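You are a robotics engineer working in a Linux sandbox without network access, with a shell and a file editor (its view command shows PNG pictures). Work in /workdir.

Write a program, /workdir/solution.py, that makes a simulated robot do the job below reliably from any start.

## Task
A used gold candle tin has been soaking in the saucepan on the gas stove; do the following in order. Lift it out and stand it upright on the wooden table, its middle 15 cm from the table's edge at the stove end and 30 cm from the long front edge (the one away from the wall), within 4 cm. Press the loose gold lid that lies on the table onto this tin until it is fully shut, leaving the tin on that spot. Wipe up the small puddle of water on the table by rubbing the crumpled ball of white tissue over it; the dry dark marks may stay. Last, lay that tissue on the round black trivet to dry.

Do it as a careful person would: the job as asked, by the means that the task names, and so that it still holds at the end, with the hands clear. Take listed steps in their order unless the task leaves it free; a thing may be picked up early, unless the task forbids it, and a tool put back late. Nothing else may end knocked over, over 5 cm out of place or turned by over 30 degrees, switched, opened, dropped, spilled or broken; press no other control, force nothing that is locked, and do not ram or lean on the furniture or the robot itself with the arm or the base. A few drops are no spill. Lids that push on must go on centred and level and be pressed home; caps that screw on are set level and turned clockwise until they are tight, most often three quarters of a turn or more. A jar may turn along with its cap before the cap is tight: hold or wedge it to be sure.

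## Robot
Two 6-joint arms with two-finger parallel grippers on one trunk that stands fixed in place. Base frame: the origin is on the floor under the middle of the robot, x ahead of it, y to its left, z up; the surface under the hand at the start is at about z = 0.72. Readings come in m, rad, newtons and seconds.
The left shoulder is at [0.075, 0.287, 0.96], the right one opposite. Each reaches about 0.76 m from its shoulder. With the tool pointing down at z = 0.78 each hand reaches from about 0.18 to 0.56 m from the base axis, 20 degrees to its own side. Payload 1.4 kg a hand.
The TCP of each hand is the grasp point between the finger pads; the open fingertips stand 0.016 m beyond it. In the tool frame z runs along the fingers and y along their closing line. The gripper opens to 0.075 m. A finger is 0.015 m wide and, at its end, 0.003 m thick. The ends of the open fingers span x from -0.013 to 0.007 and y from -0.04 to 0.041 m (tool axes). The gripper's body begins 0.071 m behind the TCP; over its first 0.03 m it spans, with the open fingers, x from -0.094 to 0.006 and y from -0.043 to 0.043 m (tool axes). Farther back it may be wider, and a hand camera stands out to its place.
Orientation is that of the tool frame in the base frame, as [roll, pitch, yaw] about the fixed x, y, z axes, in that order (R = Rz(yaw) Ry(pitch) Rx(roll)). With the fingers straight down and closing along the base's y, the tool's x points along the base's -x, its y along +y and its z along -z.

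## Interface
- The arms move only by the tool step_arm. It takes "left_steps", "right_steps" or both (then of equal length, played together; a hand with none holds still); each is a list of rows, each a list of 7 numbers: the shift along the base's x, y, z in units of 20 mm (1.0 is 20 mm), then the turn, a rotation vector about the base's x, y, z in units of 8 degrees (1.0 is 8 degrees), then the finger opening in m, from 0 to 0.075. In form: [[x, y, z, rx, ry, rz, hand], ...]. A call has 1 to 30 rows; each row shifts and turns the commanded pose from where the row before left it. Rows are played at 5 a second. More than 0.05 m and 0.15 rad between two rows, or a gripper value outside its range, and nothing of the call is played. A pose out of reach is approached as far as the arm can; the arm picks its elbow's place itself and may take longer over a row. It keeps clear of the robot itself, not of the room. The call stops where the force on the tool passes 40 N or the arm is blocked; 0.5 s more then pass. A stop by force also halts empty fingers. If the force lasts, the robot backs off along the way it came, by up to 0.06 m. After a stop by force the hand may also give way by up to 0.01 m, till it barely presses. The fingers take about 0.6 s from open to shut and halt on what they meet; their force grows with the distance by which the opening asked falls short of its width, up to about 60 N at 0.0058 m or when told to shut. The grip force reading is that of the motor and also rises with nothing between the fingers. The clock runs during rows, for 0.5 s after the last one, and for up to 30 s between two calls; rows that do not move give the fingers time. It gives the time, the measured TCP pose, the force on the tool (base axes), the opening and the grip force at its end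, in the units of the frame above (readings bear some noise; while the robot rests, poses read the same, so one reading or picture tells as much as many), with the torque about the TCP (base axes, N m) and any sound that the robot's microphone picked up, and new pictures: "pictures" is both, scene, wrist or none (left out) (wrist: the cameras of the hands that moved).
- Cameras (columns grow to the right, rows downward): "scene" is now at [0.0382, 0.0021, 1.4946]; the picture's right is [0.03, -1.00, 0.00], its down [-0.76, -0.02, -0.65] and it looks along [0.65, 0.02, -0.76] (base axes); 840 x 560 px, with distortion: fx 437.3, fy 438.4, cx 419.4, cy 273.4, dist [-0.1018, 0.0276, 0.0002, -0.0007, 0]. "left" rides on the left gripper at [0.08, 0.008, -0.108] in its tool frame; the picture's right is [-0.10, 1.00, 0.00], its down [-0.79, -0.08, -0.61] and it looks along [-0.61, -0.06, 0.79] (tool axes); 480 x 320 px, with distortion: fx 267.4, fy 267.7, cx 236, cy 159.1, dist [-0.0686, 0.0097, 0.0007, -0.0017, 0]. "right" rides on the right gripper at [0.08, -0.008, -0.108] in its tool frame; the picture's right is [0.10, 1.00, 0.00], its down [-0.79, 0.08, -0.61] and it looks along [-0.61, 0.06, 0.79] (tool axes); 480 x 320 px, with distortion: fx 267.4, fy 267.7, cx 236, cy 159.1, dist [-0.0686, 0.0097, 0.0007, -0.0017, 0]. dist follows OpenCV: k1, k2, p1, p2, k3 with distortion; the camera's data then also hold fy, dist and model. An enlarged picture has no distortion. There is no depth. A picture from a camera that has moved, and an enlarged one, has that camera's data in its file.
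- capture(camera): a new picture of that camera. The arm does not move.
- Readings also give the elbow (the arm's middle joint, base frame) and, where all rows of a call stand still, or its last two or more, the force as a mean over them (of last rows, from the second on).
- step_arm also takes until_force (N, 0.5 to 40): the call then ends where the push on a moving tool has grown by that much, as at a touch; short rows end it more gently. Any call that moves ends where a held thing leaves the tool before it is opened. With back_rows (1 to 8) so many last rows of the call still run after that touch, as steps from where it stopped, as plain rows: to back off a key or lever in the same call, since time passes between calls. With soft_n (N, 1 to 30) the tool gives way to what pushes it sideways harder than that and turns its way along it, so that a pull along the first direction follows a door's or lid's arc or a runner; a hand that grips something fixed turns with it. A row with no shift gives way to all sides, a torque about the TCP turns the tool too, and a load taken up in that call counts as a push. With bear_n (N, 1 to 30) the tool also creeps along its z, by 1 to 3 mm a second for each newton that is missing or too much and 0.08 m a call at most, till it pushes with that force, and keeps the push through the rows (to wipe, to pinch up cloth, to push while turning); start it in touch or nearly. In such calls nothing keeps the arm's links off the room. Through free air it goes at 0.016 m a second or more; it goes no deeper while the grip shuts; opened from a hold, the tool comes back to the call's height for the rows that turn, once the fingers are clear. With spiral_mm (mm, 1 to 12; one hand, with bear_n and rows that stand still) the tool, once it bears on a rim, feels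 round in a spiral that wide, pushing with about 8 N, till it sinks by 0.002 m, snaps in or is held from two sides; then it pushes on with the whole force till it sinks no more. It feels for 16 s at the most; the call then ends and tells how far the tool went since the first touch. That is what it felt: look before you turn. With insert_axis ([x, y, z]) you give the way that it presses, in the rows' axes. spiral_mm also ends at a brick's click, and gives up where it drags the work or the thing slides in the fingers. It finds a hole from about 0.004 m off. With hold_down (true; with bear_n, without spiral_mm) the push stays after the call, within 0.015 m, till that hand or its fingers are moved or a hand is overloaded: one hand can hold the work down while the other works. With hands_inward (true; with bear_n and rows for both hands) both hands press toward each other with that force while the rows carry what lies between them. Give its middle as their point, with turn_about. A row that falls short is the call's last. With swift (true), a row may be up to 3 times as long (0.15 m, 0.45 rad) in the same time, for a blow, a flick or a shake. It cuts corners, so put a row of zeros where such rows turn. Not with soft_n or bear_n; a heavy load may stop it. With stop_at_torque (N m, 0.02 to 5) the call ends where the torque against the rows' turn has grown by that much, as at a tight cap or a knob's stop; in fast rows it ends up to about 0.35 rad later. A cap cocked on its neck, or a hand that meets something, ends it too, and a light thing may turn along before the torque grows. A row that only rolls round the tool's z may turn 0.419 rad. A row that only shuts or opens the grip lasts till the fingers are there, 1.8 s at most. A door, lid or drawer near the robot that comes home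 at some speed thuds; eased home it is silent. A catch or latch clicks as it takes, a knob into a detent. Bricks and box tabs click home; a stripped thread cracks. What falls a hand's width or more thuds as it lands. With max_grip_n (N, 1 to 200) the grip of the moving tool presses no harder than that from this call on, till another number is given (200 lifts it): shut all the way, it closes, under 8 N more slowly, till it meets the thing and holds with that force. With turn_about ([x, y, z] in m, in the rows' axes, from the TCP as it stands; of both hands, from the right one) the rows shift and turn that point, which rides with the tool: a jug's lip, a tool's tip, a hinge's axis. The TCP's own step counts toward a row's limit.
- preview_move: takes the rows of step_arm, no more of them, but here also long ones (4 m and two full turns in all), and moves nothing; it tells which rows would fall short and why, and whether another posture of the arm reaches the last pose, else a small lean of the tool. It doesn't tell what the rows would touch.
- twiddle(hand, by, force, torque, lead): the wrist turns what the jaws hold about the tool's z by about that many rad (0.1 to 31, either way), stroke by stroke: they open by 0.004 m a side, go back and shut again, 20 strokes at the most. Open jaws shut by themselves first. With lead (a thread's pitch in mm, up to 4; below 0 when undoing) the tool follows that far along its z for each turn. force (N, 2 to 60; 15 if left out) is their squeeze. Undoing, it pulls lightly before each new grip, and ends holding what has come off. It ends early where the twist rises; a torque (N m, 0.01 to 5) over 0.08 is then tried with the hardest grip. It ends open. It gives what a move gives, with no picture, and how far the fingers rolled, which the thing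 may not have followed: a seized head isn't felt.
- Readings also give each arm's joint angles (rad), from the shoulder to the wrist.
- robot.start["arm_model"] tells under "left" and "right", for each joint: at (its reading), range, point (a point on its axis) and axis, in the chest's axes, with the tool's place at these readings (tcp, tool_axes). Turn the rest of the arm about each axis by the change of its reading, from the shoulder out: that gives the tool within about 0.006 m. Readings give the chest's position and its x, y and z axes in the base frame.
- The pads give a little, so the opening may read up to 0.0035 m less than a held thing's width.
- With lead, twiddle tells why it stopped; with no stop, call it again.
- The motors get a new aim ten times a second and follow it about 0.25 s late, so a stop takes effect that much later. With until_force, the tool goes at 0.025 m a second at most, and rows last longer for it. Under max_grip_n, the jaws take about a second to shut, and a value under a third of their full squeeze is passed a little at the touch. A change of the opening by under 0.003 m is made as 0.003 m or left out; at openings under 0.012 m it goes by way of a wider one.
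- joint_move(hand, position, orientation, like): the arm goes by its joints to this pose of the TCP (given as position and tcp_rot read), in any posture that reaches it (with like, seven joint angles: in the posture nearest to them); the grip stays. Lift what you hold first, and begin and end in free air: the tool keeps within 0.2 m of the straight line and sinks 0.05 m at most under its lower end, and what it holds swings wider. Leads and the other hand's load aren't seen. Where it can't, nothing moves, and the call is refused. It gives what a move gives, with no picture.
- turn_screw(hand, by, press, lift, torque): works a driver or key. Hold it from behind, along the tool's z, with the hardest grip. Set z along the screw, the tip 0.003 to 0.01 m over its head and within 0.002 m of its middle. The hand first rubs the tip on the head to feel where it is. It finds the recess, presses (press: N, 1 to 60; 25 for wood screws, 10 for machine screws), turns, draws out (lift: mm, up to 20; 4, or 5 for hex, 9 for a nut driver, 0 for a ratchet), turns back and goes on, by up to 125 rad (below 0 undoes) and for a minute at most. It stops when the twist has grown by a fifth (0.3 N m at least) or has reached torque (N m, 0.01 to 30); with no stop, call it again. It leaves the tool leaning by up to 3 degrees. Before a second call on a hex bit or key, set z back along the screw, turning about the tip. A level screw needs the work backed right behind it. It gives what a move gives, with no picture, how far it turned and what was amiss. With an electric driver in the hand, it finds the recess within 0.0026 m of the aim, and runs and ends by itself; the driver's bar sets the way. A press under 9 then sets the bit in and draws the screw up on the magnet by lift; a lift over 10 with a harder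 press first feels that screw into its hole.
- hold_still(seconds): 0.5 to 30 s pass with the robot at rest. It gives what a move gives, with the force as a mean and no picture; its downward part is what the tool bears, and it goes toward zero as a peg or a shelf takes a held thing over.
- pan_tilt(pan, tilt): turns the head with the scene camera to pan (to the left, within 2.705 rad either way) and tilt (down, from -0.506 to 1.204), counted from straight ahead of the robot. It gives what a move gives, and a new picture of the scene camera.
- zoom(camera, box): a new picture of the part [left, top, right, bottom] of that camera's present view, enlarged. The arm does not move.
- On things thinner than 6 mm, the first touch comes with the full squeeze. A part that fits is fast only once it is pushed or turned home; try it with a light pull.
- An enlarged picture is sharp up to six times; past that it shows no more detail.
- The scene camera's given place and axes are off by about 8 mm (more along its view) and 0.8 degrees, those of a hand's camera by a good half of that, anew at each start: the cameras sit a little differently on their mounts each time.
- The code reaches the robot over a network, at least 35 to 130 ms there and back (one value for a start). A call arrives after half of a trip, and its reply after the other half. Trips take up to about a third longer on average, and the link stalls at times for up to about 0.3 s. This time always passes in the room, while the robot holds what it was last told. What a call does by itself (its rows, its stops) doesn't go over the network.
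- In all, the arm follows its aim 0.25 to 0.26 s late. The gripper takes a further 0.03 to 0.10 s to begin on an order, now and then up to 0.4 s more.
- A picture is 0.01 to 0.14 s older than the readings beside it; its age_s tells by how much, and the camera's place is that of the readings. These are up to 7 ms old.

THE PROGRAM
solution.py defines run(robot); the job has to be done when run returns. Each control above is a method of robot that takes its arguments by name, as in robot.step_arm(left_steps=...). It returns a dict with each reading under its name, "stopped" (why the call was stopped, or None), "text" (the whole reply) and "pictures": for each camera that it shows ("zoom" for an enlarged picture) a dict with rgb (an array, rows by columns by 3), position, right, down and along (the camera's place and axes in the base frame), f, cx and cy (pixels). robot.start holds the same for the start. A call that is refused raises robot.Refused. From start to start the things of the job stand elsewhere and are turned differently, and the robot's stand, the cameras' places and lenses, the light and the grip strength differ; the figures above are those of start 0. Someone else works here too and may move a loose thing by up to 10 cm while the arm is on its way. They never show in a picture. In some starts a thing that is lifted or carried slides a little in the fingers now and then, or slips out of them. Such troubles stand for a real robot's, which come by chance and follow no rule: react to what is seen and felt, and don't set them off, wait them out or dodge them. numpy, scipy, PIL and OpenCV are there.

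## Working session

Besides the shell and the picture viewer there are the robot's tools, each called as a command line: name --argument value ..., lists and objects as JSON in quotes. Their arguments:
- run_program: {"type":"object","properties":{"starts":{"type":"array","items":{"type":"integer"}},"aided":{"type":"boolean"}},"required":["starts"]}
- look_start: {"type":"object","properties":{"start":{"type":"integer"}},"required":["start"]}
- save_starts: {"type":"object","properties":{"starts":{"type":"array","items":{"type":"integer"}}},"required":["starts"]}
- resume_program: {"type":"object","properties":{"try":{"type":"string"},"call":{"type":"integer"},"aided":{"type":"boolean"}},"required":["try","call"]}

Start 0 reads:
time: 0.0
left_position: [0.2609, 0.0818, 1.0048]
left_tcp_rot: [3.141, 0.005, 3.14]
left_ft_force: [0.9, -0.7, -0.7]
left_moment: [0.01, -0.04, -0.01]
left_finger_gap: 0.075
left_grip_force: 0.0
left_joint angles: [0.73, 0.215, 0.0, 1.487, 1.435, 1.574, 0.728]
left_elbow: [0.1168, 0.2489, 1.2181]
right_position: [0.308, -0.1277, 0.9694]
right_tcp_rot: [3.135, 0.002, -3.141]
right_ft_force: [0.1, -0.2, -0.4]
right_moment: [0.01, -0.01, -0.04]
right_finger_gap: 0.075
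right_grip_force: 0.1
right_joint angles: [0.531, 0.251, 0.0, 1.583, 1.302, 1.566, 0.531]
right_elbow: [0.134, -0.257, 1.216]
chest position: [-0.0001, -0.0, 0.96]
chest axes: [[1.0, 0.0, 0.0], [0.0, 1.0, 0.0], [0.0, 0.0, 1.0]]
head pan, tilt: [0.026, 0.866]
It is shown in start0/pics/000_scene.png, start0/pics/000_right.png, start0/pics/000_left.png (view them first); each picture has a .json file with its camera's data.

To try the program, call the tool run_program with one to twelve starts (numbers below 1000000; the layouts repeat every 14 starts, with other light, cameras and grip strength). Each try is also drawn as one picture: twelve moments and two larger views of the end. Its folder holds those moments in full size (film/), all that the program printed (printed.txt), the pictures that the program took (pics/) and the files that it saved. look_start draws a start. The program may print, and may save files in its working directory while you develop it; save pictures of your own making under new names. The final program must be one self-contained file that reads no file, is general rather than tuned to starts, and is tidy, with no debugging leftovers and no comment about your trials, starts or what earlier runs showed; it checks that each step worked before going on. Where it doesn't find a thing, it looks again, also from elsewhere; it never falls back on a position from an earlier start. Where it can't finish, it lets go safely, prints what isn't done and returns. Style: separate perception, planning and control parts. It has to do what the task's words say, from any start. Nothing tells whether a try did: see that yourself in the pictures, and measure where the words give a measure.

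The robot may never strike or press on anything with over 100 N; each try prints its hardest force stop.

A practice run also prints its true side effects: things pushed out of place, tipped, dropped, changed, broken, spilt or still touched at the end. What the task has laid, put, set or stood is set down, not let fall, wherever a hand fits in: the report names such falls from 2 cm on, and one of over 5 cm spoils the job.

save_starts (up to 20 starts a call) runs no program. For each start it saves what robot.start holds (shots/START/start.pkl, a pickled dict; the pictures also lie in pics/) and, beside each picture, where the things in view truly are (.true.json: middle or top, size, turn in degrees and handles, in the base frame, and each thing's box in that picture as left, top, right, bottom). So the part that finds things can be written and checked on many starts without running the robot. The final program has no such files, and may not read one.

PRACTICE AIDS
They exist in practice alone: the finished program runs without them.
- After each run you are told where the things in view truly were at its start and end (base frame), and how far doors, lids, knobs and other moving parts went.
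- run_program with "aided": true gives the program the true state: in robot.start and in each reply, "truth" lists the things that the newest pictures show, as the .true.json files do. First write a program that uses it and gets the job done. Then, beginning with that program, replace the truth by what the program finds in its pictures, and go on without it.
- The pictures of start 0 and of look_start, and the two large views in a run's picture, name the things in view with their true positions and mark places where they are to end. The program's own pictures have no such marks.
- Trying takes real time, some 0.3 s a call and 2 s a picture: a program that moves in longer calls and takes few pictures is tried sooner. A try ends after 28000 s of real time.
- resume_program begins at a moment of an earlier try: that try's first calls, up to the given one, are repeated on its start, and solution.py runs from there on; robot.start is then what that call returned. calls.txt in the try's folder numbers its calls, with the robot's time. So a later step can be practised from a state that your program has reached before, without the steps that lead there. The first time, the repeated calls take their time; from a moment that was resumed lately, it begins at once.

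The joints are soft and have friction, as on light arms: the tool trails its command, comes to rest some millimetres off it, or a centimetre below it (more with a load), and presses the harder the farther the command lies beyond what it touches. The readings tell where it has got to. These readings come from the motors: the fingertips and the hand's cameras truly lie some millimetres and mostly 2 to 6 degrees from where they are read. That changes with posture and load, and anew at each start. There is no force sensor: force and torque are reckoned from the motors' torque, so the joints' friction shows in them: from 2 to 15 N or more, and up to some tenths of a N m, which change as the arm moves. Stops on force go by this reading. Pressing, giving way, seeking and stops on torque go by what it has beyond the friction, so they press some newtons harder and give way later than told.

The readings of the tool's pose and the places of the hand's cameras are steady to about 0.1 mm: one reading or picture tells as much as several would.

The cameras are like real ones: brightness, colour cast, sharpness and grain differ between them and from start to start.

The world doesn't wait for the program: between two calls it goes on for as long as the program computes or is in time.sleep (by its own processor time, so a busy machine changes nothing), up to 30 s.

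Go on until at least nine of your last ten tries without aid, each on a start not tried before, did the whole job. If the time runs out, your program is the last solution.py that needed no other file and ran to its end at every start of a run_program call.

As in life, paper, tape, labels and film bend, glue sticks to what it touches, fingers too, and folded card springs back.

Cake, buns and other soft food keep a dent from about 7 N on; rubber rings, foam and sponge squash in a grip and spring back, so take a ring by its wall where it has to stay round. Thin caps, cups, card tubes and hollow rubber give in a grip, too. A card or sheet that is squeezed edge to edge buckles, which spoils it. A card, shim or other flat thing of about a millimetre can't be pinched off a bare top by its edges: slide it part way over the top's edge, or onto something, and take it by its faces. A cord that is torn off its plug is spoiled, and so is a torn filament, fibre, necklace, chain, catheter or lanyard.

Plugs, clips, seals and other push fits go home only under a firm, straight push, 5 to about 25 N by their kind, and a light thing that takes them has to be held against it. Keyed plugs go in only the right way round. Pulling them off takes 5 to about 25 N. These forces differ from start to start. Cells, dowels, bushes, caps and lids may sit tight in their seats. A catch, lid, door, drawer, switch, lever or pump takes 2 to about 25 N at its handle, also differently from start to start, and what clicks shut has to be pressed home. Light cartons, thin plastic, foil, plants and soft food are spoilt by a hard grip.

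```bash
cd /workdir; ls -laR . | head -50; cat start0/pics/*.json; nproc; free -g; python3 -c "import cv2, scipy, numpy; print(cv2.__version__, scipy.__version__, numpy.__version__)"; pip list 2>/dev/null
```

```text
.:
total 16
drwxr-xr-x  4 agent agent 4096 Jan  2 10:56 .
drwxr-xr-x 22 root  root  4096 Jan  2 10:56 ..
drwxr-xr-x  2 agent agent 4096 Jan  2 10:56 pics
drwxr-xr-x  3 agent agent 4096 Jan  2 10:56 start0

./pics:
total 8
drwxr-xr-x 2 agent agent 4096 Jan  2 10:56 .
drwxr-xr-x 4 agent agent 4096 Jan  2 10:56 ..

./start0:
total 12
drwxr-xr-x 3 agent agent 4096 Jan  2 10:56 .
drwxr-xr-x 4 agent agent 4096 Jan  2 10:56 ..
drwxr-xr-x 2 agent agent 4096 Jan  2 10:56 pics

./start0/pics:
total 1080
drwxr-xr-x 2 agent agent   4096 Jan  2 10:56 .
drwxr-xr-x 3 agent agent   4096 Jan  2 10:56 ..
-rw-r--r-- 1 agent agent    276 Jan  1  1970 000_left.json
-rw-r--r-- 1 agent agent 228654 Jan  1  1970 000_left.png
-rw-r--r-- 1 agent agent    275 Jan  1  1970 000_right.json
-rw-r--r-- 1 agent agent 243868 Jan  1  1970 000_right.png
-rw-r--r-- 1 agent agent    277 Jan  1  1970 000_scene.json
-rw-r--r-- 1 agent agent 608563 Jan  1  1970 000_scene.png
{"position": [0.1808, 0.091, 1.1136], "right": [0.1001, 0.995, -0.0001], "down": [0.7842, -0.0789, 0.6155], "along": [0.6124, -0.0616, -0.7881], "f": 267.4, "cx": 236.0, "cy": 159.1, "fy": 267.7, "dist": [-0.0686, 0.0097, 0.0007, -0.0017, 0], "model": "radial", "age_s": 0.12}{"position": [0.228, -0.136, 1.0771], "right": [-0.0969, 0.9953, 0.0061], "down": [0.787, 0.0728, 0.6126], "along": [0.6092, 0.0641, -0.7904], "f": 267.4, "cx": 236.0, "cy": 159.1, "fy": 267.7, "dist": [-0.0686, 0.0097, 0.0007, -0.0017, 0], "model": "radial", "age_s": 0.133}{"position": [0.0382, 0.0021, 1.4946], "right": [0.0255, -0.9997, 0.0], "down": [-0.7614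, -0.0194, -0.6479], "along": [0.6477, 0.0165, -0.7617], "f": 437.3, "cx": 419.4, "cy": 273.4, "fy": 438.4, "dist": [-0.1018, 0.0276, 0.0002, -0.0007, 0], "model": "radial", "age_s": 0.135}2
               total        used        free      shared  buff/cache   available
Mem:               3           0           3           0           0           3
Swap:              0           0           0
4.12.0 1.16.1 2.3.5
```

View /workdir/start0/pics/000_scene.png

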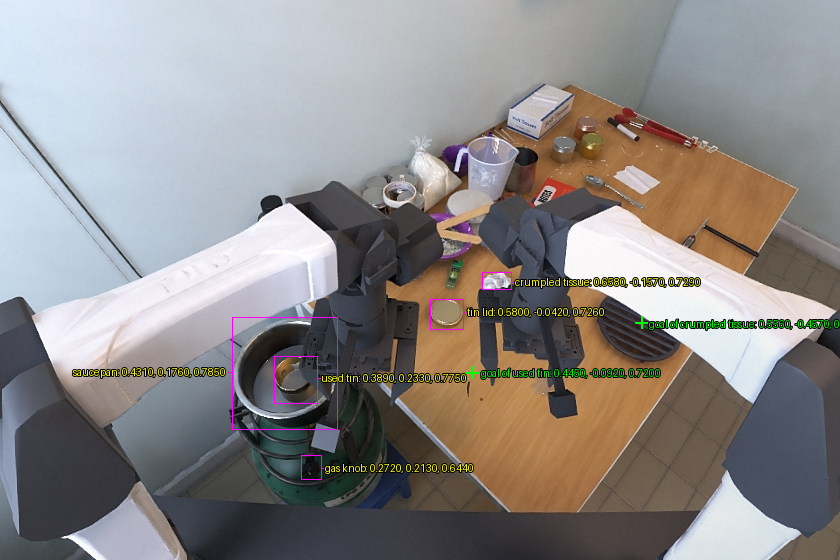

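View /workdir/start0/pics/000_left.png

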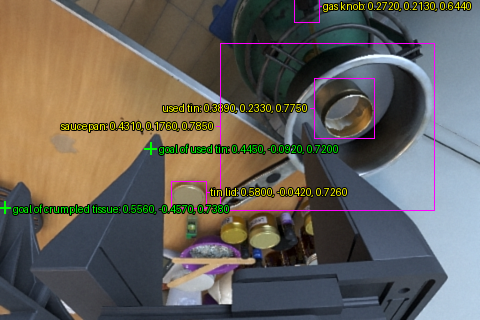

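View /workdir/start0/pics/000_right.png

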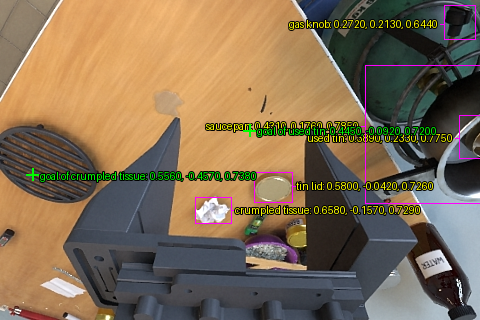

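save_starts --starts '[0,1,2,3,4,5,6,7,8,9,10,11,12,13]'

```text
shots/0: start.pkl, pics/000_scene.true.json, pics/000_right.true.json, pics/000_left.true.json
shots/1: start.pkl, pics/000_scene.true.json, pics/000_right.true.json, pics/000_left.true.json
shots/2: start.pkl, pics/000_scene.true.json, pics/000_right.true.json, pics/000_left.true.json
shots/3: start.pkl, pics/000_scene.true.json, pics/000_right.true.json, pics/000_left.true.json
shots/4: start.pkl, pics/000_scene.true.json, pics/000_right.true.json, pics/000_left.true.json
shots/5: start.pkl, pics/000_scene.true.json, pics/000_right.true.json, pics/000_left.true.json
shots/6: start.pkl, pics/000_scene.true.json, pics/000_right.true.json, pics/000_left.true.json
shots/7: start.pkl, pics/000_scene.true.json, pics/000_right.true.json, pics/000_left.true.json
shots/8: start.pkl, pics/000_scene.true.json, pics/000_right.true.json, pics/000_left.true.json
shots/9: start.pkl, pics/000_scene.true.json, pics/000_right.true.json, pics/000_left.true.json
shots/10: start.pkl, pics/000_scene.true.json, pics/000_right.true.json, pics/000_left.true.json
shots/11: start.pkl, pics/000_scene.true.json, pics/000_right.true.json, pics/000_left.true.json
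shots/12: start.pkl, pics/000_scene.true.json, pics/000_right.true.json, pics/000_left.true.json
shots/13: start.pkl, pics/000_scene.true.json, pics/000_right.true.json, pics/000_left.true.json
```

```bash
cd /workdir; ls -R shots/0; cat shots/0/pics/*.true.json; python3 -c "
import pickle
s=pickle.load(open('shots/0/start.pkl','rb'))
for k,v in s.items():
    if k=='pictures':
        for c,p in v.items(): print(c,{a:(b if a!='rgb' else b.shape) for a,b in p.items()})
    else: print(k,repr(v))
"
```

```text
shots/0:
pics
start.pkl

shots/0/pics:
000_left.json
000_left.png
000_left.true.json
000_right.json
000_right.png
000_right.true.json
000_scene.json
000_scene.png
000_scene.true.json
{"time_s": 0.0, "things": [{"name": "used tin", "centre": [0.389, 0.233, 0.775], "size": [0.068, 0.068, 0.054], "yaw": -45.0, "tilt": 0, "foot_top_z": [0.748, 0.802], "box": [314, 78, 374, 138]}, {"name": "table middle", "top": [0.601, -0.177, 0.72], "size": [0.48, 0.17], "yaw": -45.0}, {"name": "crumpled tissue", "centre": [0.658, -0.157, 0.729], "corners": [[0.699, -0.158, 0.72], [0.646, -0.12, 0.727], [0.613, -0.15, 0.726], [0.665, -0.19, 0.724]], "top_z": 0.74, "own_corners": [[0.613, -0.15, 0.726], [0.663, -0.19, 0.72], [0.699, -0.158, 0.72], [0.656, -0.124, 0.721]], "lies_open": 0.61}, {"name": "trivet", "top": [0.556, -0.457, 0.738], "size": [0.122, 0.122], "yaw": -122.0}, {"name": "saucepan", "centre": [0.431, 0.176, 0.785], "size": [0.336, 0.189, 0.087], "yaw": -57.0, "tilt": 0, "foot_top_z": [0.742, 0.829], "handles": [[0.485, 0.094, 0.815]], "box": [220, 43, 434, 210]}, {"name": "tin lid", "centre": [0.58, -0.042, 0.726], "size": [0.071, 0.071, 0.012], "yaw": -45.0, "tilt": 0, "foot_top_z": [0.72, 0.732], "box": [171, 181, 206, 208]}, {"name": "gas knob", "centre": [0.272,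 0.213, 0.644], "handles": [[0.267, 0.212, 0.644]], "moves": "turns", "axis": [0.97, 0.22, 0.0], "pivot": [0.299, 0.219, 0.644], "now": -0.0, "shut_open": [0.0, -120.0], "box": [294, -11, 319, 22]}]}{"time_s": 0.0, "things": [{"name": "used tin", "centre": [0.389, 0.233, 0.775], "size": [0.068, 0.068, 0.054], "yaw": -45.0, "tilt": 0, "foot_top_z": [0.748, 0.802], "box": [459, 115, 487, 158]}, {"name": "table middle", "top": [0.601, -0.177, 0.72], "size": [0.48, 0.17], "yaw": -45.0}, {"name": "crumpled tissue", "centre": [0.658, -0.157, 0.729], "corners": [[0.699, -0.158, 0.72], [0.646, -0.12, 0.727], [0.613, -0.15, 0.726], [0.665, -0.19, 0.724]], "top_z": 0.74, "own_corners": [[0.613, -0.15, 0.726], [0.663, -0.19, 0.72], [0.699, -0.158, 0.72], [0.656, -0.124, 0.721]], "lies_open": 0.61, "box": [195, 197, 231, 223]}, {"name": "trivet", "top": [0.556, -0.457, 0.738], "size": [0.122, 0.122], "yaw": -122.0}, {"name": "saucepan", "centre": [0.431, 0.176, 0.785], "size": [0.336, 0.189, 0.087], "yaw": -57.0, "tilt": 0, "foot_top_z": [0.742, 0.829], "handles": [[0.485, 0.094, 0.815]], "box": [365, 65, 487, 203]}, {"name": "tin lid", "centre": [0.58, -0.042, 0.726], "size": [0.071, 0.071, 0.012], "yaw": -45.0, "tilt": 0, "foot_top_z": [0.72, 0.732], "box": [254, 172, 292, 202]}, {"name": "gas knob", "centre": [0.272, 0.213, 0.644], "handles": [[0.267, 0.212, 0.644]], "moves": "turns", "axis": [0.97, 0.22, 0.0], "pivot": [0.299, 0.219, 0.644], "now": -0.0, "shut_open": [0.0, -120.0], "box": [444, 5, 475, 39]}]}{"time_s": 0.0, "things": [{"name": "used tin", "centre": [0.389, 0.233, 0.775], "size": [0.068, 0.068, 0.054], "yaw": -45.0, "tilt": 0, "foot_top_z": [0.748, 0.802], "box": [274, 356, 317, 403]}, {"name": "table middle", "top": [0.601, -0.177, 0.72], "size": [0.48, 0.17], "yaw":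 -45.0}, {"name": "crumpled tissue", "centre": [0.658, -0.157, 0.729], "corners": [[0.699, -0.158, 0.72], [0.646, -0.12, 0.727], [0.613, -0.15, 0.726], [0.665, -0.19, 0.724]], "top_z": 0.74, "own_corners": [[0.613, -0.15, 0.726], [0.663, -0.19, 0.72], [0.699, -0.158, 0.72], [0.656, -0.124, 0.721]], "lies_open": 0.61, "box": [482, 272, 511, 289]}, {"name": "trivet", "top": [0.556, -0.457, 0.738], "size": [0.122, 0.122], "yaw": -122.0}, {"name": "saucepan", "centre": [0.431, 0.176, 0.785], "size": [0.336, 0.189, 0.087], "yaw": -57.0, "tilt": 0, "foot_top_z": [0.742, 0.829], "handles": [[0.485, 0.094, 0.815]], "box": [232, 317, 337, 429]}, {"name": "tin lid", "centre": [0.58, -0.042, 0.726], "size": [0.071, 0.071, 0.012], "yaw": -45.0, "tilt": 0, "foot_top_z": [0.72, 0.732], "box": [430, 299, 463, 329]}, {"name": "gas knob", "centre": [0.272, 0.213, 0.644], "handles": [[0.267, 0.212, 0.644]], "moves": "turns", "axis": [0.97, 0.22, 0.0], "pivot": [0.299, 0.219, 0.644], "now": -0.0, "shut_open": [0.0, -120.0], "box": [301, 455, 321, 479]}]}stopped None
text 'time: 0.0\nleft_position: [0.2609, 0.0818, 1.0048]\nleft_tcp_rot: [3.141, 0.005, 3.14]\nleft_ft_force: [0.9, -0.7, -0.7]\nleft_moment: [0.01, -0.04, -0.01]\nleft_finger_gap: 0.075\nleft_grip_force: 0.0\nleft_joint angles: [0.73, 0.215, 0.0, 1.487, 1.435, 1.574, 0.728]\nleft_elbow: [0.1168, 0.2489, 1.2181]\nright_position: [0.308, -0.1277, 0.9694]\nright_tcp_rot: [3.135, 0.002, -3.141]\nright_ft_force: [0.1, -0.2, -0.4]\nright_moment: [0.01, -0.01, -0.04]\nright_finger_gap: 0.075\nright_grip_force: 0.1\nright_joint angles: [0.531, 0.251, 0.0, 1.583, 1.302, 1.566, 0.531]\nright_elbow: [0.134, -0.257, 1.216]\nchest position: [-0.0001, -0.0, 0.96]\nchest axes: [[1.0, 0.0, 0.0], [0.0, 1.0, 0.0], [0.0, 0.0, 1.0]]\nhead pan, tilt: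 [0.026, 0.866]'
time 0.0
left_position [0.2609, 0.0818, 1.0048]
left_tcp_rot [3.141, 0.005, 3.14]
left_ft_force [0.9, -0.7, -0.7]
left_moment [0.01, -0.04, -0.01]
left_finger_gap 0.075
left_grip_force 0.0
left_joint angles [0.73, 0.215, 0.0, 1.487, 1.435, 1.574, 0.728]
left_elbow [0.1168, 0.2489, 1.2181]
right_position [0.308, -0.1277, 0.9694]
right_tcp_rot [3.135, 0.002, -3.141]
right_ft_force [0.1, -0.2, -0.4]
right_moment [0.01, -0.01, -0.04]
right_finger_gap 0.075
right_grip_force 0.1
right_joint angles [0.531, 0.251, 0.0, 1.583, 1.302, 1.566, 0.531]
right_elbow [0.134, -0.257, 1.216]
chest position [-0.0001, -0.0, 0.96]
chest axes [[1.0, 0.0, 0.0], [0.0, 1.0, 0.0], [0.0, 0.0, 1.0]]
head pan, tilt [0.026, 0.866]
scene {'position': array([0.0382, 0.0021, 1.4946]), 'right': array([ 0.0255, -0.9997,  0.    ]), 'down': array([-0.7614, -0.0194, -0.6479]), 'along': array([ 0.6477,  0.0165, -0.7617]), 'f': 437.3, 'cx': 419.4, 'cy': 273.4, 'fy': 438.4, 'dist': array([-0.1018,  0.0276,  0.0002, -0.0007,  0.    ]), 'model': 'radial', 'age_s': 0.135, 'rgb': (560, 840, 3)}
right {'position': array([ 0.228 , -0.136 ,  1.0771]), 'right': array([-0.0969,  0.9953,  0.0061]), 'down': array([0.787 , 0.0728, 0.6126]), 'along': array([ 0.6092,  0.0641, -0.7904]), 'f': 267.4, 'cx': 236.0, 'cy': 159.1, 'fy': 267.7, 'dist': array([-0.0686,  0.0097,  0.0007, -0.0017,  0.    ]), 'model': 'radial', 'age_s': 0.133, 'rgb': (320, 480, 3)}
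left {'position': array([0.1808, 0.091 , 1.1136]), 'right': array([ 1.001e-01,  9.950e-01, -1.000e-04]), 'down': array([ 0.7842, -0.0789,  0.6155]), 'along': array([ 0.6124, -0.0616, -0.7881]), 'f': 267.4, 'cx': 236.0, 'cy': 159.1, 'fy': 267.7, 'dist': array([-0.0686,  0.0097,  0.0007, -0.0017,  0.    ]), 'model': 'radial', 'age_s': 0.12, 'rgb': (320, 480, 3)}
arm_model {'left': {'at': [0.7299, 0.21502, 0.0, 1.48737, 1.43518, 1.57429, 0.72798], 'range': [[-2.58309, 3.01942], [-1.53589, 2.05949], [0.0, 0.0], [0.03491, 3.05433], [-1.53589, 1.53589], [0.03491, 3.10669], [-2.05949, 2.05949]], 'point': [[0.06, 0.3, -0.0409], [0.0749, 0.2866, 0.0], [0.0749, 0.2866, 0.0], [0.1169, 0.2491, 0.2579], [0.3038, 0.0819, 0.2853], [0.3334, 0.0554, 0.2114], [0.3042, 0.0817, 0.176]], 'axis': [[0.0, 0.0, -1.0], [0.6667, 0.7453, 0.0], [0.0, 0.0, 0.0], [0.6667, 0.7453, 0.0], [0.6667, 0.7453, 0.0], [0.7453, -0.6667, 0.0041], [-0.0054, 0.0001, 1.0]], 'slides': [False, False, False, False, False, False, False], 'tcp': [0.2609, 0.0818, 0.0447], 'tool_axes': [[-1.0, 0.0019, -0.0054], [0.0019, 1.0, -0.0001], [0.0054, -0.0001, -1.0]]}, 'right': {'at': [0.53006, 0.25115, 0.0, 1.58371, 1.30236, 1.56539, 0.52988], 'range': [[-2.58309, 3.01942], [-1.53589, 2.05949], [0.0, 0.0], [0.03491, 3.05433], [-1.53589, 1.53589], [0.03491, 3.10669], [-2.05949, 2.05949]], 'point': [[0.06, -0.3, -0.0409], [0.0772, -0.2899, 0.0], [0.0772, -0.2899, 0.0], [0.1338, -0.2567, 0.2557], [0.3514, -0.1292, 0.2497], [0.3858, -0.1091, 0.1759], [0.3517, -0.1288, 0.1404]], 'axis': [[0.0, 0.0, 1.0], [-0.5055, 0.8628, 0.0], [0.0, 0.0, 0.0], [-0.5055, 0.8628, 0.0], [-0.5055, 0.8628, 0.0], [-0.8628, -0.5055, -0.0044], [0.0011, 0.0069, -1.0]], 'slides': [False, False, False, False, False, False, False], 'tcp': [0.3079, -0.1279, 0.0094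], 'tool_axes': [[-1.0, -0.0001, -0.0011], [-0.0001, 1.0, 0.0069], [0.0011, 0.0069, -1.0]]}}
```

```bash
cd /workdir; mkdir -p dev; cat > dev/summ.py <<'E'
import json,glob,pickle,sys
import numpy as np
for s in map(int,sys.argv[1:]):
    th={}
    for f in glob.glob(f'shots/{s}/pics/*.true.json'):
        for t in json.load(open(f))['things']: th[t['name']]=t
    st=pickle.load(open(f'shots/{s}/start.pkl','rb'))
    print('==',s, 'L',st['left_position'],'R',st['right_position'],st['head pan, tilt'], st['chest position'])
    for n,t in th.items():
        print('   ',n,t.get('centre',t.get('top')),t.get('size'),t.get('yaw'),t.get('foot_top_z',t.get('top_z')),t.get('handles',''),t.get('lies_open',''))
E
python3 dev/summ.py 0 1 2 3 4 5 6 7 8 9 10 11 12 13
python3 -c "
from PIL import Image
for k in range(4):
    im=Image.new('RGB',(1680,1120))
    for i in range(4):
        s=k*4+i
        if s>13: break
        im.paste(Image.open(f'shots/{s}/pics/000_scene.png'),((i%2)*840,(i//2)*560))
    im.save(f'dev/m{k}.png')
"
```

```text
== 0 L [0.2609, 0.0818, 1.0048] R [0.308, -0.1277, 0.9694] [0.026, 0.866] [-0.0001, -0.0, 0.96]
    used tin [0.389, 0.233, 0.775] [0.068, 0.068, 0.054] -45.0 [0.748, 0.802]  
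    table middle [0.601, -0.177, 0.72] [0.48, 0.17] -45.0 None  
    crumpled tissue [0.658, -0.157, 0.729] None None 0.74  0.61
    trivet [0.556, -0.457, 0.738] [0.122, 0.122] -122.0 None  
    saucepan [0.431, 0.176, 0.785] [0.336, 0.189, 0.087] -57.0 [0.742, 0.829] [[0.485, 0.094, 0.815]] 
    tin lid [0.58, -0.042, 0.726] [0.071, 0.071, 0.012] -45.0 [0.72, 0.732]  
    gas knob [0.272, 0.213, 0.644] None None None [[0.267, 0.212, 0.644]] 
== 1 L [0.2619, 0.4645, 0.9651] R [0.3449, -0.1899, 0.9683] [-0.201, 1.037] [0.0001, -0.0, 0.9602]
    used tin [0.424, 0.269, 0.775] [0.068, 0.068, 0.054] -45.0 [0.748, 0.802]  
    table middle [0.636, -0.141, 0.72] [0.48, 0.17] -45.0 None  
    crumpled tissue [0.694, -0.121, 0.729] None None 0.74  0.61
    trivet [0.574, -0.397, 0.729] [0.18, 0.18, 0.018] -117.0 [0.72, 0.738]  
    saucepan [0.467, 0.212, 0.785] [0.336, 0.189, 0.087] -57.0 [0.742, 0.829] [[0.52, 0.129, 0.815]] 
    gas knob [0.308, 0.248, 0.644] None None None [[0.302, 0.247, 0.644]] 
    tin lid [0.615, -0.007, 0.726] [0.071, 0.071, 0.012] -45.0 [0.72, 0.732]  
== 2 L [0.3128, 0.1073, 0.9495] R [0.3477, -0.1869, 0.9141] [0.108, 0.862] [-0.0001, 0.0002, 0.96]
    used tin [0.389, 0.233, 0.775] [0.068, 0.068, 0.054] -45.0 [0.748, 0.802]  
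    table middle [0.601, -0.177, 0.72] [0.48, 0.17] -45.0 None  
    crumpled tissue [0.658, -0.157, 0.729] None None 0.74  0.61
    trivet [0.583, -0.315, 0.729] [0.18, 0.18, 0.018] 44.0 [0.72, 0.738]  
    saucepan [0.431, 0.176, 0.785] [0.336, 0.189, 0.087] -57.0 [0.742, 0.829] [[0.485, 0.094, 0.815]] 
    gas knob [0.272, 0.213, 0.644] None None None [[0.267, 0.212, 0.644]] 
    tin lid [0.701, 0.035, 0.751] [0.06, 0.06, 0.012] -43.0 [0.745, 0.757]  
    pen cap [0.623, 0.198, 0.724] [0.008, 0.01, 0.048] -108.0 [0.719, 0.73]  
    lighter [0.69, -0.062, 0.726] [0.082, 0.024, 0.011] -15.0 [0.72, 0.731]  
    bottle cap [0.692, 0.158, 0.772] [0.021, 0.02, 0.018] -37.0 [0.763, 0.781]  
    fineliner pen [0.66, 0.187, 0.724] [0.007, 0.007, 0.088] -108.0 [0.719, 0.728]  
    oil bottle [0.692, 0.158, 0.749] [0.023, 0.023, 0.058] -37.0 [0.72, 0.778]  
== 3 L [0.3505, 0.493, 0.9162] R [0.2965, -0.1531, 1.0128] [0.136, 1.121] [0.0001, -0.0, 0.9601]
    used tin [0.424, 0.198, 0.775] [0.068, 0.068, 0.054] -45.0 [0.748, 0.802]  
    table middle [0.636, -0.212, 0.72] [0.48, 0.17] -45.0 None  
    crumpled tissue [0.694, -0.192, 0.729] None None 0.74  0.61
    saucepan [0.467, 0.141, 0.785] [0.336, 0.189, 0.087] -57.0 [0.742, 0.829] [[0.52, 0.059, 0.815]] 
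    gas knob [0.308, 0.178, 0.644] None None None [[0.302, 0.176, 0.644]] 
    tin lid [0.615, -0.078, 0.726] [0.071, 0.071, 0.012] -45.0 [0.72, 0.732]  
    bottle cap [0.748, 0.29, 0.907] [0.043, 0.043, 0.017] -45.0 [0.898, 0.915]  
== 4 L [0.2739, 0.4512, 0.9619] R [0.3006, -0.143, 1.005] [-0.318, 0.906] [-0.0, -0.0, 0.96]
    used tin [0.389, 0.234, 0.775] [0.068, 0.068, 0.054] -45.0 [0.748, 0.802]  
    table middle [0.601, -0.177, 0.72] [0.48, 0.17] -45.0 None  
    crumpled tissue [0.658, -0.156, 0.729] None None 0.74  0.61
    trivet [0.601, -0.442, 0.738] [0.122, 0.122] -17.0 None  
    saucepan [0.431, 0.176, 0.785] [0.336, 0.189, 0.087] -57.0 [0.742, 0.829] [[0.485, 0.094, 0.815]] 
    gas knob [0.272, 0.213, 0.644] None None None [[0.267, 0.212, 0.644]] 
    tin lid [0.58, -0.042, 0.726] [0.071, 0.071, 0.012] -45.0 [0.72, 0.732]  
== 5 L [0.3588, 0.1665, 0.9146] R [0.293, -0.1585, 0.9935] [0.148, 1.018] [-0.0001, -0.0001, 0.96]
    used tin [0.389, 0.233, 0.775] [0.068, 0.068, 0.054] -45.0 [0.748, 0.802]  
    table middle [0.601, -0.177, 0.72] [0.48, 0.17] -45.0 None  
    crumpled tissue [0.658, -0.157, 0.729] None None 0.74  0.61
    saucepan [0.431, 0.176, 0.785] [0.336, 0.189, 0.087] -57.0 [0.742, 0.829] [[0.485, 0.094, 0.815]] 
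    gas knob [0.272, 0.213, 0.644] None None None [[0.267, 0.212, 0.644]] 
    pen cap [0.623, 0.198, 0.724] [0.008, 0.01, 0.048] -108.0 [0.719, 0.73]  
    tin lid [0.704, 0.103, 0.769] [0.067, 0.067, 0.012] -51.0 [0.763, 0.775]  
    bottle cap [0.712, 0.326, 0.907] [0.043, 0.043, 0.017] -45.0 [0.898, 0.915]  
    fineliner pen [0.66, 0.187, 0.724] [0.007, 0.007, 0.088] -108.0 [0.719, 0.728]  
    candle tin [0.704, 0.103, 0.747] [0.065, 0.065, 0.053] -51.0 [0.72, 0.773]  
    oil bottle [0.692, 0.158, 0.749] [0.023, 0.023, 0.058] -37.0 [0.72, 0.778]  
== 6 L [0.3065, 0.1351, 0.9978] R [0.307, -0.1294, 0.9812] [0.091, 1.051] [-0.0, -0.0001, 0.96]
    used tin [0.389, 0.234, 0.775] [0.068, 0.068, 0.054] -45.0 [0.748, 0.802]  
    table middle [0.601, -0.177, 0.72] [0.48, 0.17] -45.0 None  
    crumpled tissue [0.658, -0.156, 0.729] None None 0.74  0.61
    trivet [0.527, -0.437, 0.738] [0.122, 0.122] -136.0 None  
    saucepan [0.431, 0.176, 0.785] [0.336, 0.189, 0.087] -57.0 [0.742, 0.829] [[0.485, 0.094, 0.815]] 
    gas knob [0.272, 0.213, 0.644] None None None [[0.267, 0.212, 0.644]] 
    tin lid [0.677, 0.226, 0.769] [0.067, 0.067, 0.012] -47.0 [0.763, 0.775]  
    pen cap [0.623, 0.198, 0.724] [0.008, 0.01, 0.048] -108.0 [0.719, 0.73]  
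    bottle cap [0.691, 0.158, 0.772] [0.021, 0.02, 0.018] -37.0 [0.763, 0.781]  
== 7 L [0.3235, 0.0767, 0.9148] R [0.3659, -0.1467, 0.9145] [-0.19, 1.047] [0.0001, 0.0001, 0.9601]
    used tin [0.389, 0.233, 0.775] [0.068, 0.068, 0.054] -45.0 [0.748, 0.802]  
    table middle [0.601, -0.177, 0.72] [0.48, 0.17] -45.0 None  
    crumpled tissue [0.658, -0.157, 0.729] None None 0.74  0.61
    trivet [0.545, -0.445, 0.729] [0.18, 0.18, 0.018] -167.0 [0.72, 0.738]  
    saucepan [0.431, 0.176, 0.785] [0.336, 0.189, 0.087] -57.0 [0.742, 0.829] [[0.485, 0.094, 0.815]] 
    tin lid [0.701, 0.035, 0.751] [0.06, 0.06, 0.012] -43.0 [0.745, 0.757]  
    gas knob [0.272, 0.213, 0.644] None None None [[0.267, 0.212, 0.644]] 
    pen cap [0.623, 0.198, 0.724] [0.008, 0.01, 0.048] -108.0 [0.719, 0.73]  
    lighter [0.69, -0.062, 0.726] [0.082, 0.024, 0.011] -15.0 [0.72, 0.731]  
    bottle cap [0.692, 0.158, 0.772] [0.021, 0.02, 0.018] -37.0 [0.763, 0.781]  
    fineliner pen [0.66, 0.187, 0.724] [0.007, 0.007, 0.088] -108.0 [0.719, 0.728]  
    oil bottle [0.692, 0.158, 0.749] [0.023, 0.023, 0.058] -37.0 [0.72, 0.778]  
== 8 L [0.3159, 0.1068, 0.9871] R [0.3009, -0.1446, 0.9851] [-0.115, 0.895] [0.0001, 0.0002, 0.9601]
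    used tin [0.389, 0.233, 0.775] [0.068, 0.068, 0.054] -45.0 [0.748, 0.802]  
    table middle [0.601, -0.177, 0.72] [0.48, 0.17] -45.0 None  
    crumpled tissue [0.658, -0.157, 0.729] None None 0.74  0.61
    trivet [0.564, -0.346, 0.729] [0.18, 0.18, 0.018] -20.0 [0.72, 0.738]  
    saucepan [0.431, 0.176, 0.785] [0.336, 0.189, 0.087] -57.0 [0.742, 0.829] [[0.485, 0.094, 0.815]] 
    gas knob [0.272, 0.213, 0.644] None None None [[0.267, 0.212, 0.644]] 
    tin lid [0.704, 0.103, 0.769] [0.067, 0.067, 0.012] -51.0 [0.763, 0.775]  
    pen cap [0.623, 0.198, 0.724] [0.008, 0.01, 0.048] -108.0 [0.719, 0.73]  
    bottle cap [0.692, 0.158, 0.772] [0.021, 0.02, 0.018] -37.0 [0.763, 0.781]  
== 9 L [0.339, 0.5181, 0.9151] R [0.305, -0.1347, 0.9777] [-0.216, 0.904] [-0.0001, 0.0, 0.9599]
    used tin [0.389, 0.233, 0.775] [0.068, 0.068, 0.054] -45.0 [0.748, 0.802]  
    table middle [0.601, -0.177, 0.72] [0.48, 0.17] -45.0 None  
    crumpled tissue [0.658, -0.157, 0.729] None None 0.74  0.61
    trivet [0.598, -0.319, 0.729] [0.18, 0.18, 0.018] 108.0 [0.72, 0.738]  
    saucepan [0.431, 0.176, 0.785] [0.336, 0.189, 0.087] -57.0 [0.742, 0.829] [[0.485, 0.094, 0.815]] 
    tin lid [0.58, -0.042, 0.726] [0.071, 0.071, 0.012] -45.0 [0.72, 0.732]  
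    gas knob [0.272, 0.213, 0.644] None None None [[0.267, 0.212, 0.644]] 
    bottle cap [0.712, 0.326, 0.907] [0.043, 0.043, 0.017] -45.0 [0.898, 0.915]  
    brown bottle [0.712, 0.326, 0.816] [0.086, 0.086, 0.192] -45.0 [0.72, 0.912]  
== 10 L [0.3368, 0.5116, 0.9532] R [0.4077, -0.2322, 0.913] [-0.195, 1.018] [0.0001, -0.0001, 0.96]
    used tin [0.389, 0.233, 0.775] [0.068, 0.068, 0.054] -45.0 [0.748, 0.802]  
    table middle [0.601, -0.177, 0.72] [0.48, 0.17] -45.0 None  
    crumpled tissue [0.658, -0.157, 0.729] None None 0.74  0.61
    trivet [0.6, -0.356, 0.729] [0.18, 0.18, 0.018] -152.0 [0.72, 0.738]  
    tin lid [0.701, 0.035, 0.751] [0.06, 0.06, 0.012] -43.0 [0.745, 0.757]  
    saucepan [0.431, 0.176, 0.785] [0.336, 0.189, 0.087] -57.0 [0.742, 0.829] [[0.485, 0.094, 0.815]] 
    lighter [0.69, -0.062, 0.726] [0.082, 0.024, 0.011] -15.0 [0.72, 0.731]  
    bottle cap [0.712, 0.326, 0.907] [0.043, 0.043, 0.017] -45.0 [0.898, 0.915]  
    gas knob [0.272, 0.213, 0.644] None None None [[0.267, 0.212, 0.644]] 
    candle tin [0.701, 0.035, 0.738] [0.058, 0.058, 0.035] -43.0 [0.72, 0.755]  
    brown bottle [0.712, 0.326, 0.816] [0.086, 0.086, 0.192] -45.0 [0.72, 0.912]  
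== 11 L [0.3203, 0.0987, 0.977] R [0.3625, -0.1559, 0.9143] [0.096, 1.098] [0.0001, 0.0001, 0.9599]
    used tin [0.389, 0.233, 0.775] [0.068, 0.068, 0.054] -45.0 [0.748, 0.802]  
    table middle [0.601, -0.177, 0.72] [0.48, 0.17] -45.0 None  
    crumpled tissue [0.658, -0.157, 0.729] None None 0.74  0.61
    trivet [0.574, -0.348, 0.729] [0.18, 0.18, 0.018] 13.0 [0.72, 0.738]  
    saucepan [0.431, 0.176, 0.785] [0.336, 0.189, 0.087] -57.0 [0.742, 0.829] [[0.485, 0.094, 0.815]] 
    tin lid [0.704, 0.103, 0.769] [0.067, 0.067, 0.012] -51.0 [0.763, 0.775]  
    gas knob [0.272, 0.213, 0.644] None None None [[0.267, 0.212, 0.644]] 
    lighter [0.69, -0.062, 0.726] [0.082, 0.024, 0.011] -15.0 [0.72, 0.731]  
    pen cap [0.623, 0.198, 0.724] [0.008, 0.01, 0.048] -108.0 [0.719, 0.73]  
    bottle cap [0.692, 0.158, 0.772] [0.021, 0.02, 0.018] -37.0 [0.763, 0.781]  
    candle tin [0.701, 0.035, 0.738] [0.058, 0.058, 0.035] -43.0 [0.72, 0.755]  
    fineliner pen [0.66, 0.187, 0.724] [0.007, 0.007, 0.088] -108.0 [0.719, 0.728]  
== 12 L [0.3139, 0.1162, 0.9601] R [0.3084, -0.1267, 0.9536] [-0.079, 0.904] [-0.0002, -0.0, 0.96]
    used tin [0.424, 0.269, 0.775] [0.068, 0.068, 0.054] -45.0 [0.748, 0.802]  
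    table middle [0.636, -0.141, 0.72] [0.48, 0.17] -45.0 None  
    crumpled tissue [0.694, -0.121, 0.729] None None 0.74  0.61
    trivet [0.536, -0.387, 0.729] [0.18, 0.18, 0.018] -152.0 [0.72, 0.738]  
    saucepan [0.467, 0.212, 0.785] [0.336, 0.189, 0.087] -57.0 [0.742, 0.829] [[0.52, 0.129, 0.815]] 
    gas knob [0.308, 0.248, 0.644] None None None [[0.302, 0.247, 0.644]] 
    tin lid [0.615, -0.007, 0.726] [0.071, 0.071, 0.012] -45.0 [0.72, 0.732]  
    pen cap [0.659, 0.233, 0.724] [0.008, 0.01, 0.048] -108.0 [0.719, 0.73]  
== 13 L [0.2701, 0.4531, 0.9906] R [0.3365, -0.2055, 0.9849] [-0.223, 1.127] [0.0001, 0.0, 0.9601]
    used tin [0.389, 0.233, 0.775] [0.068, 0.068, 0.054] -45.0 [0.748, 0.802]  
    table middle [0.601, -0.177, 0.72] [0.48, 0.17] -45.0 None  
    crumpled tissue [0.658, -0.157, 0.729] None None 0.74  0.61
    trivet [0.522, -0.368, 0.729] [0.18, 0.18, 0.018] 44.0 [0.72, 0.738]  
    saucepan [0.431, 0.176, 0.785] [0.336, 0.189, 0.087] -57.0 [0.742, 0.829] [[0.485, 0.094, 0.815]] 
    tin lid [0.58, -0.042, 0.726] [0.071, 0.071, 0.012] -45.0 [0.72, 0.732]  
    gas knob [0.272, 0.213, 0.644] None None None [[0.267, 0.212, 0.644]] 
```

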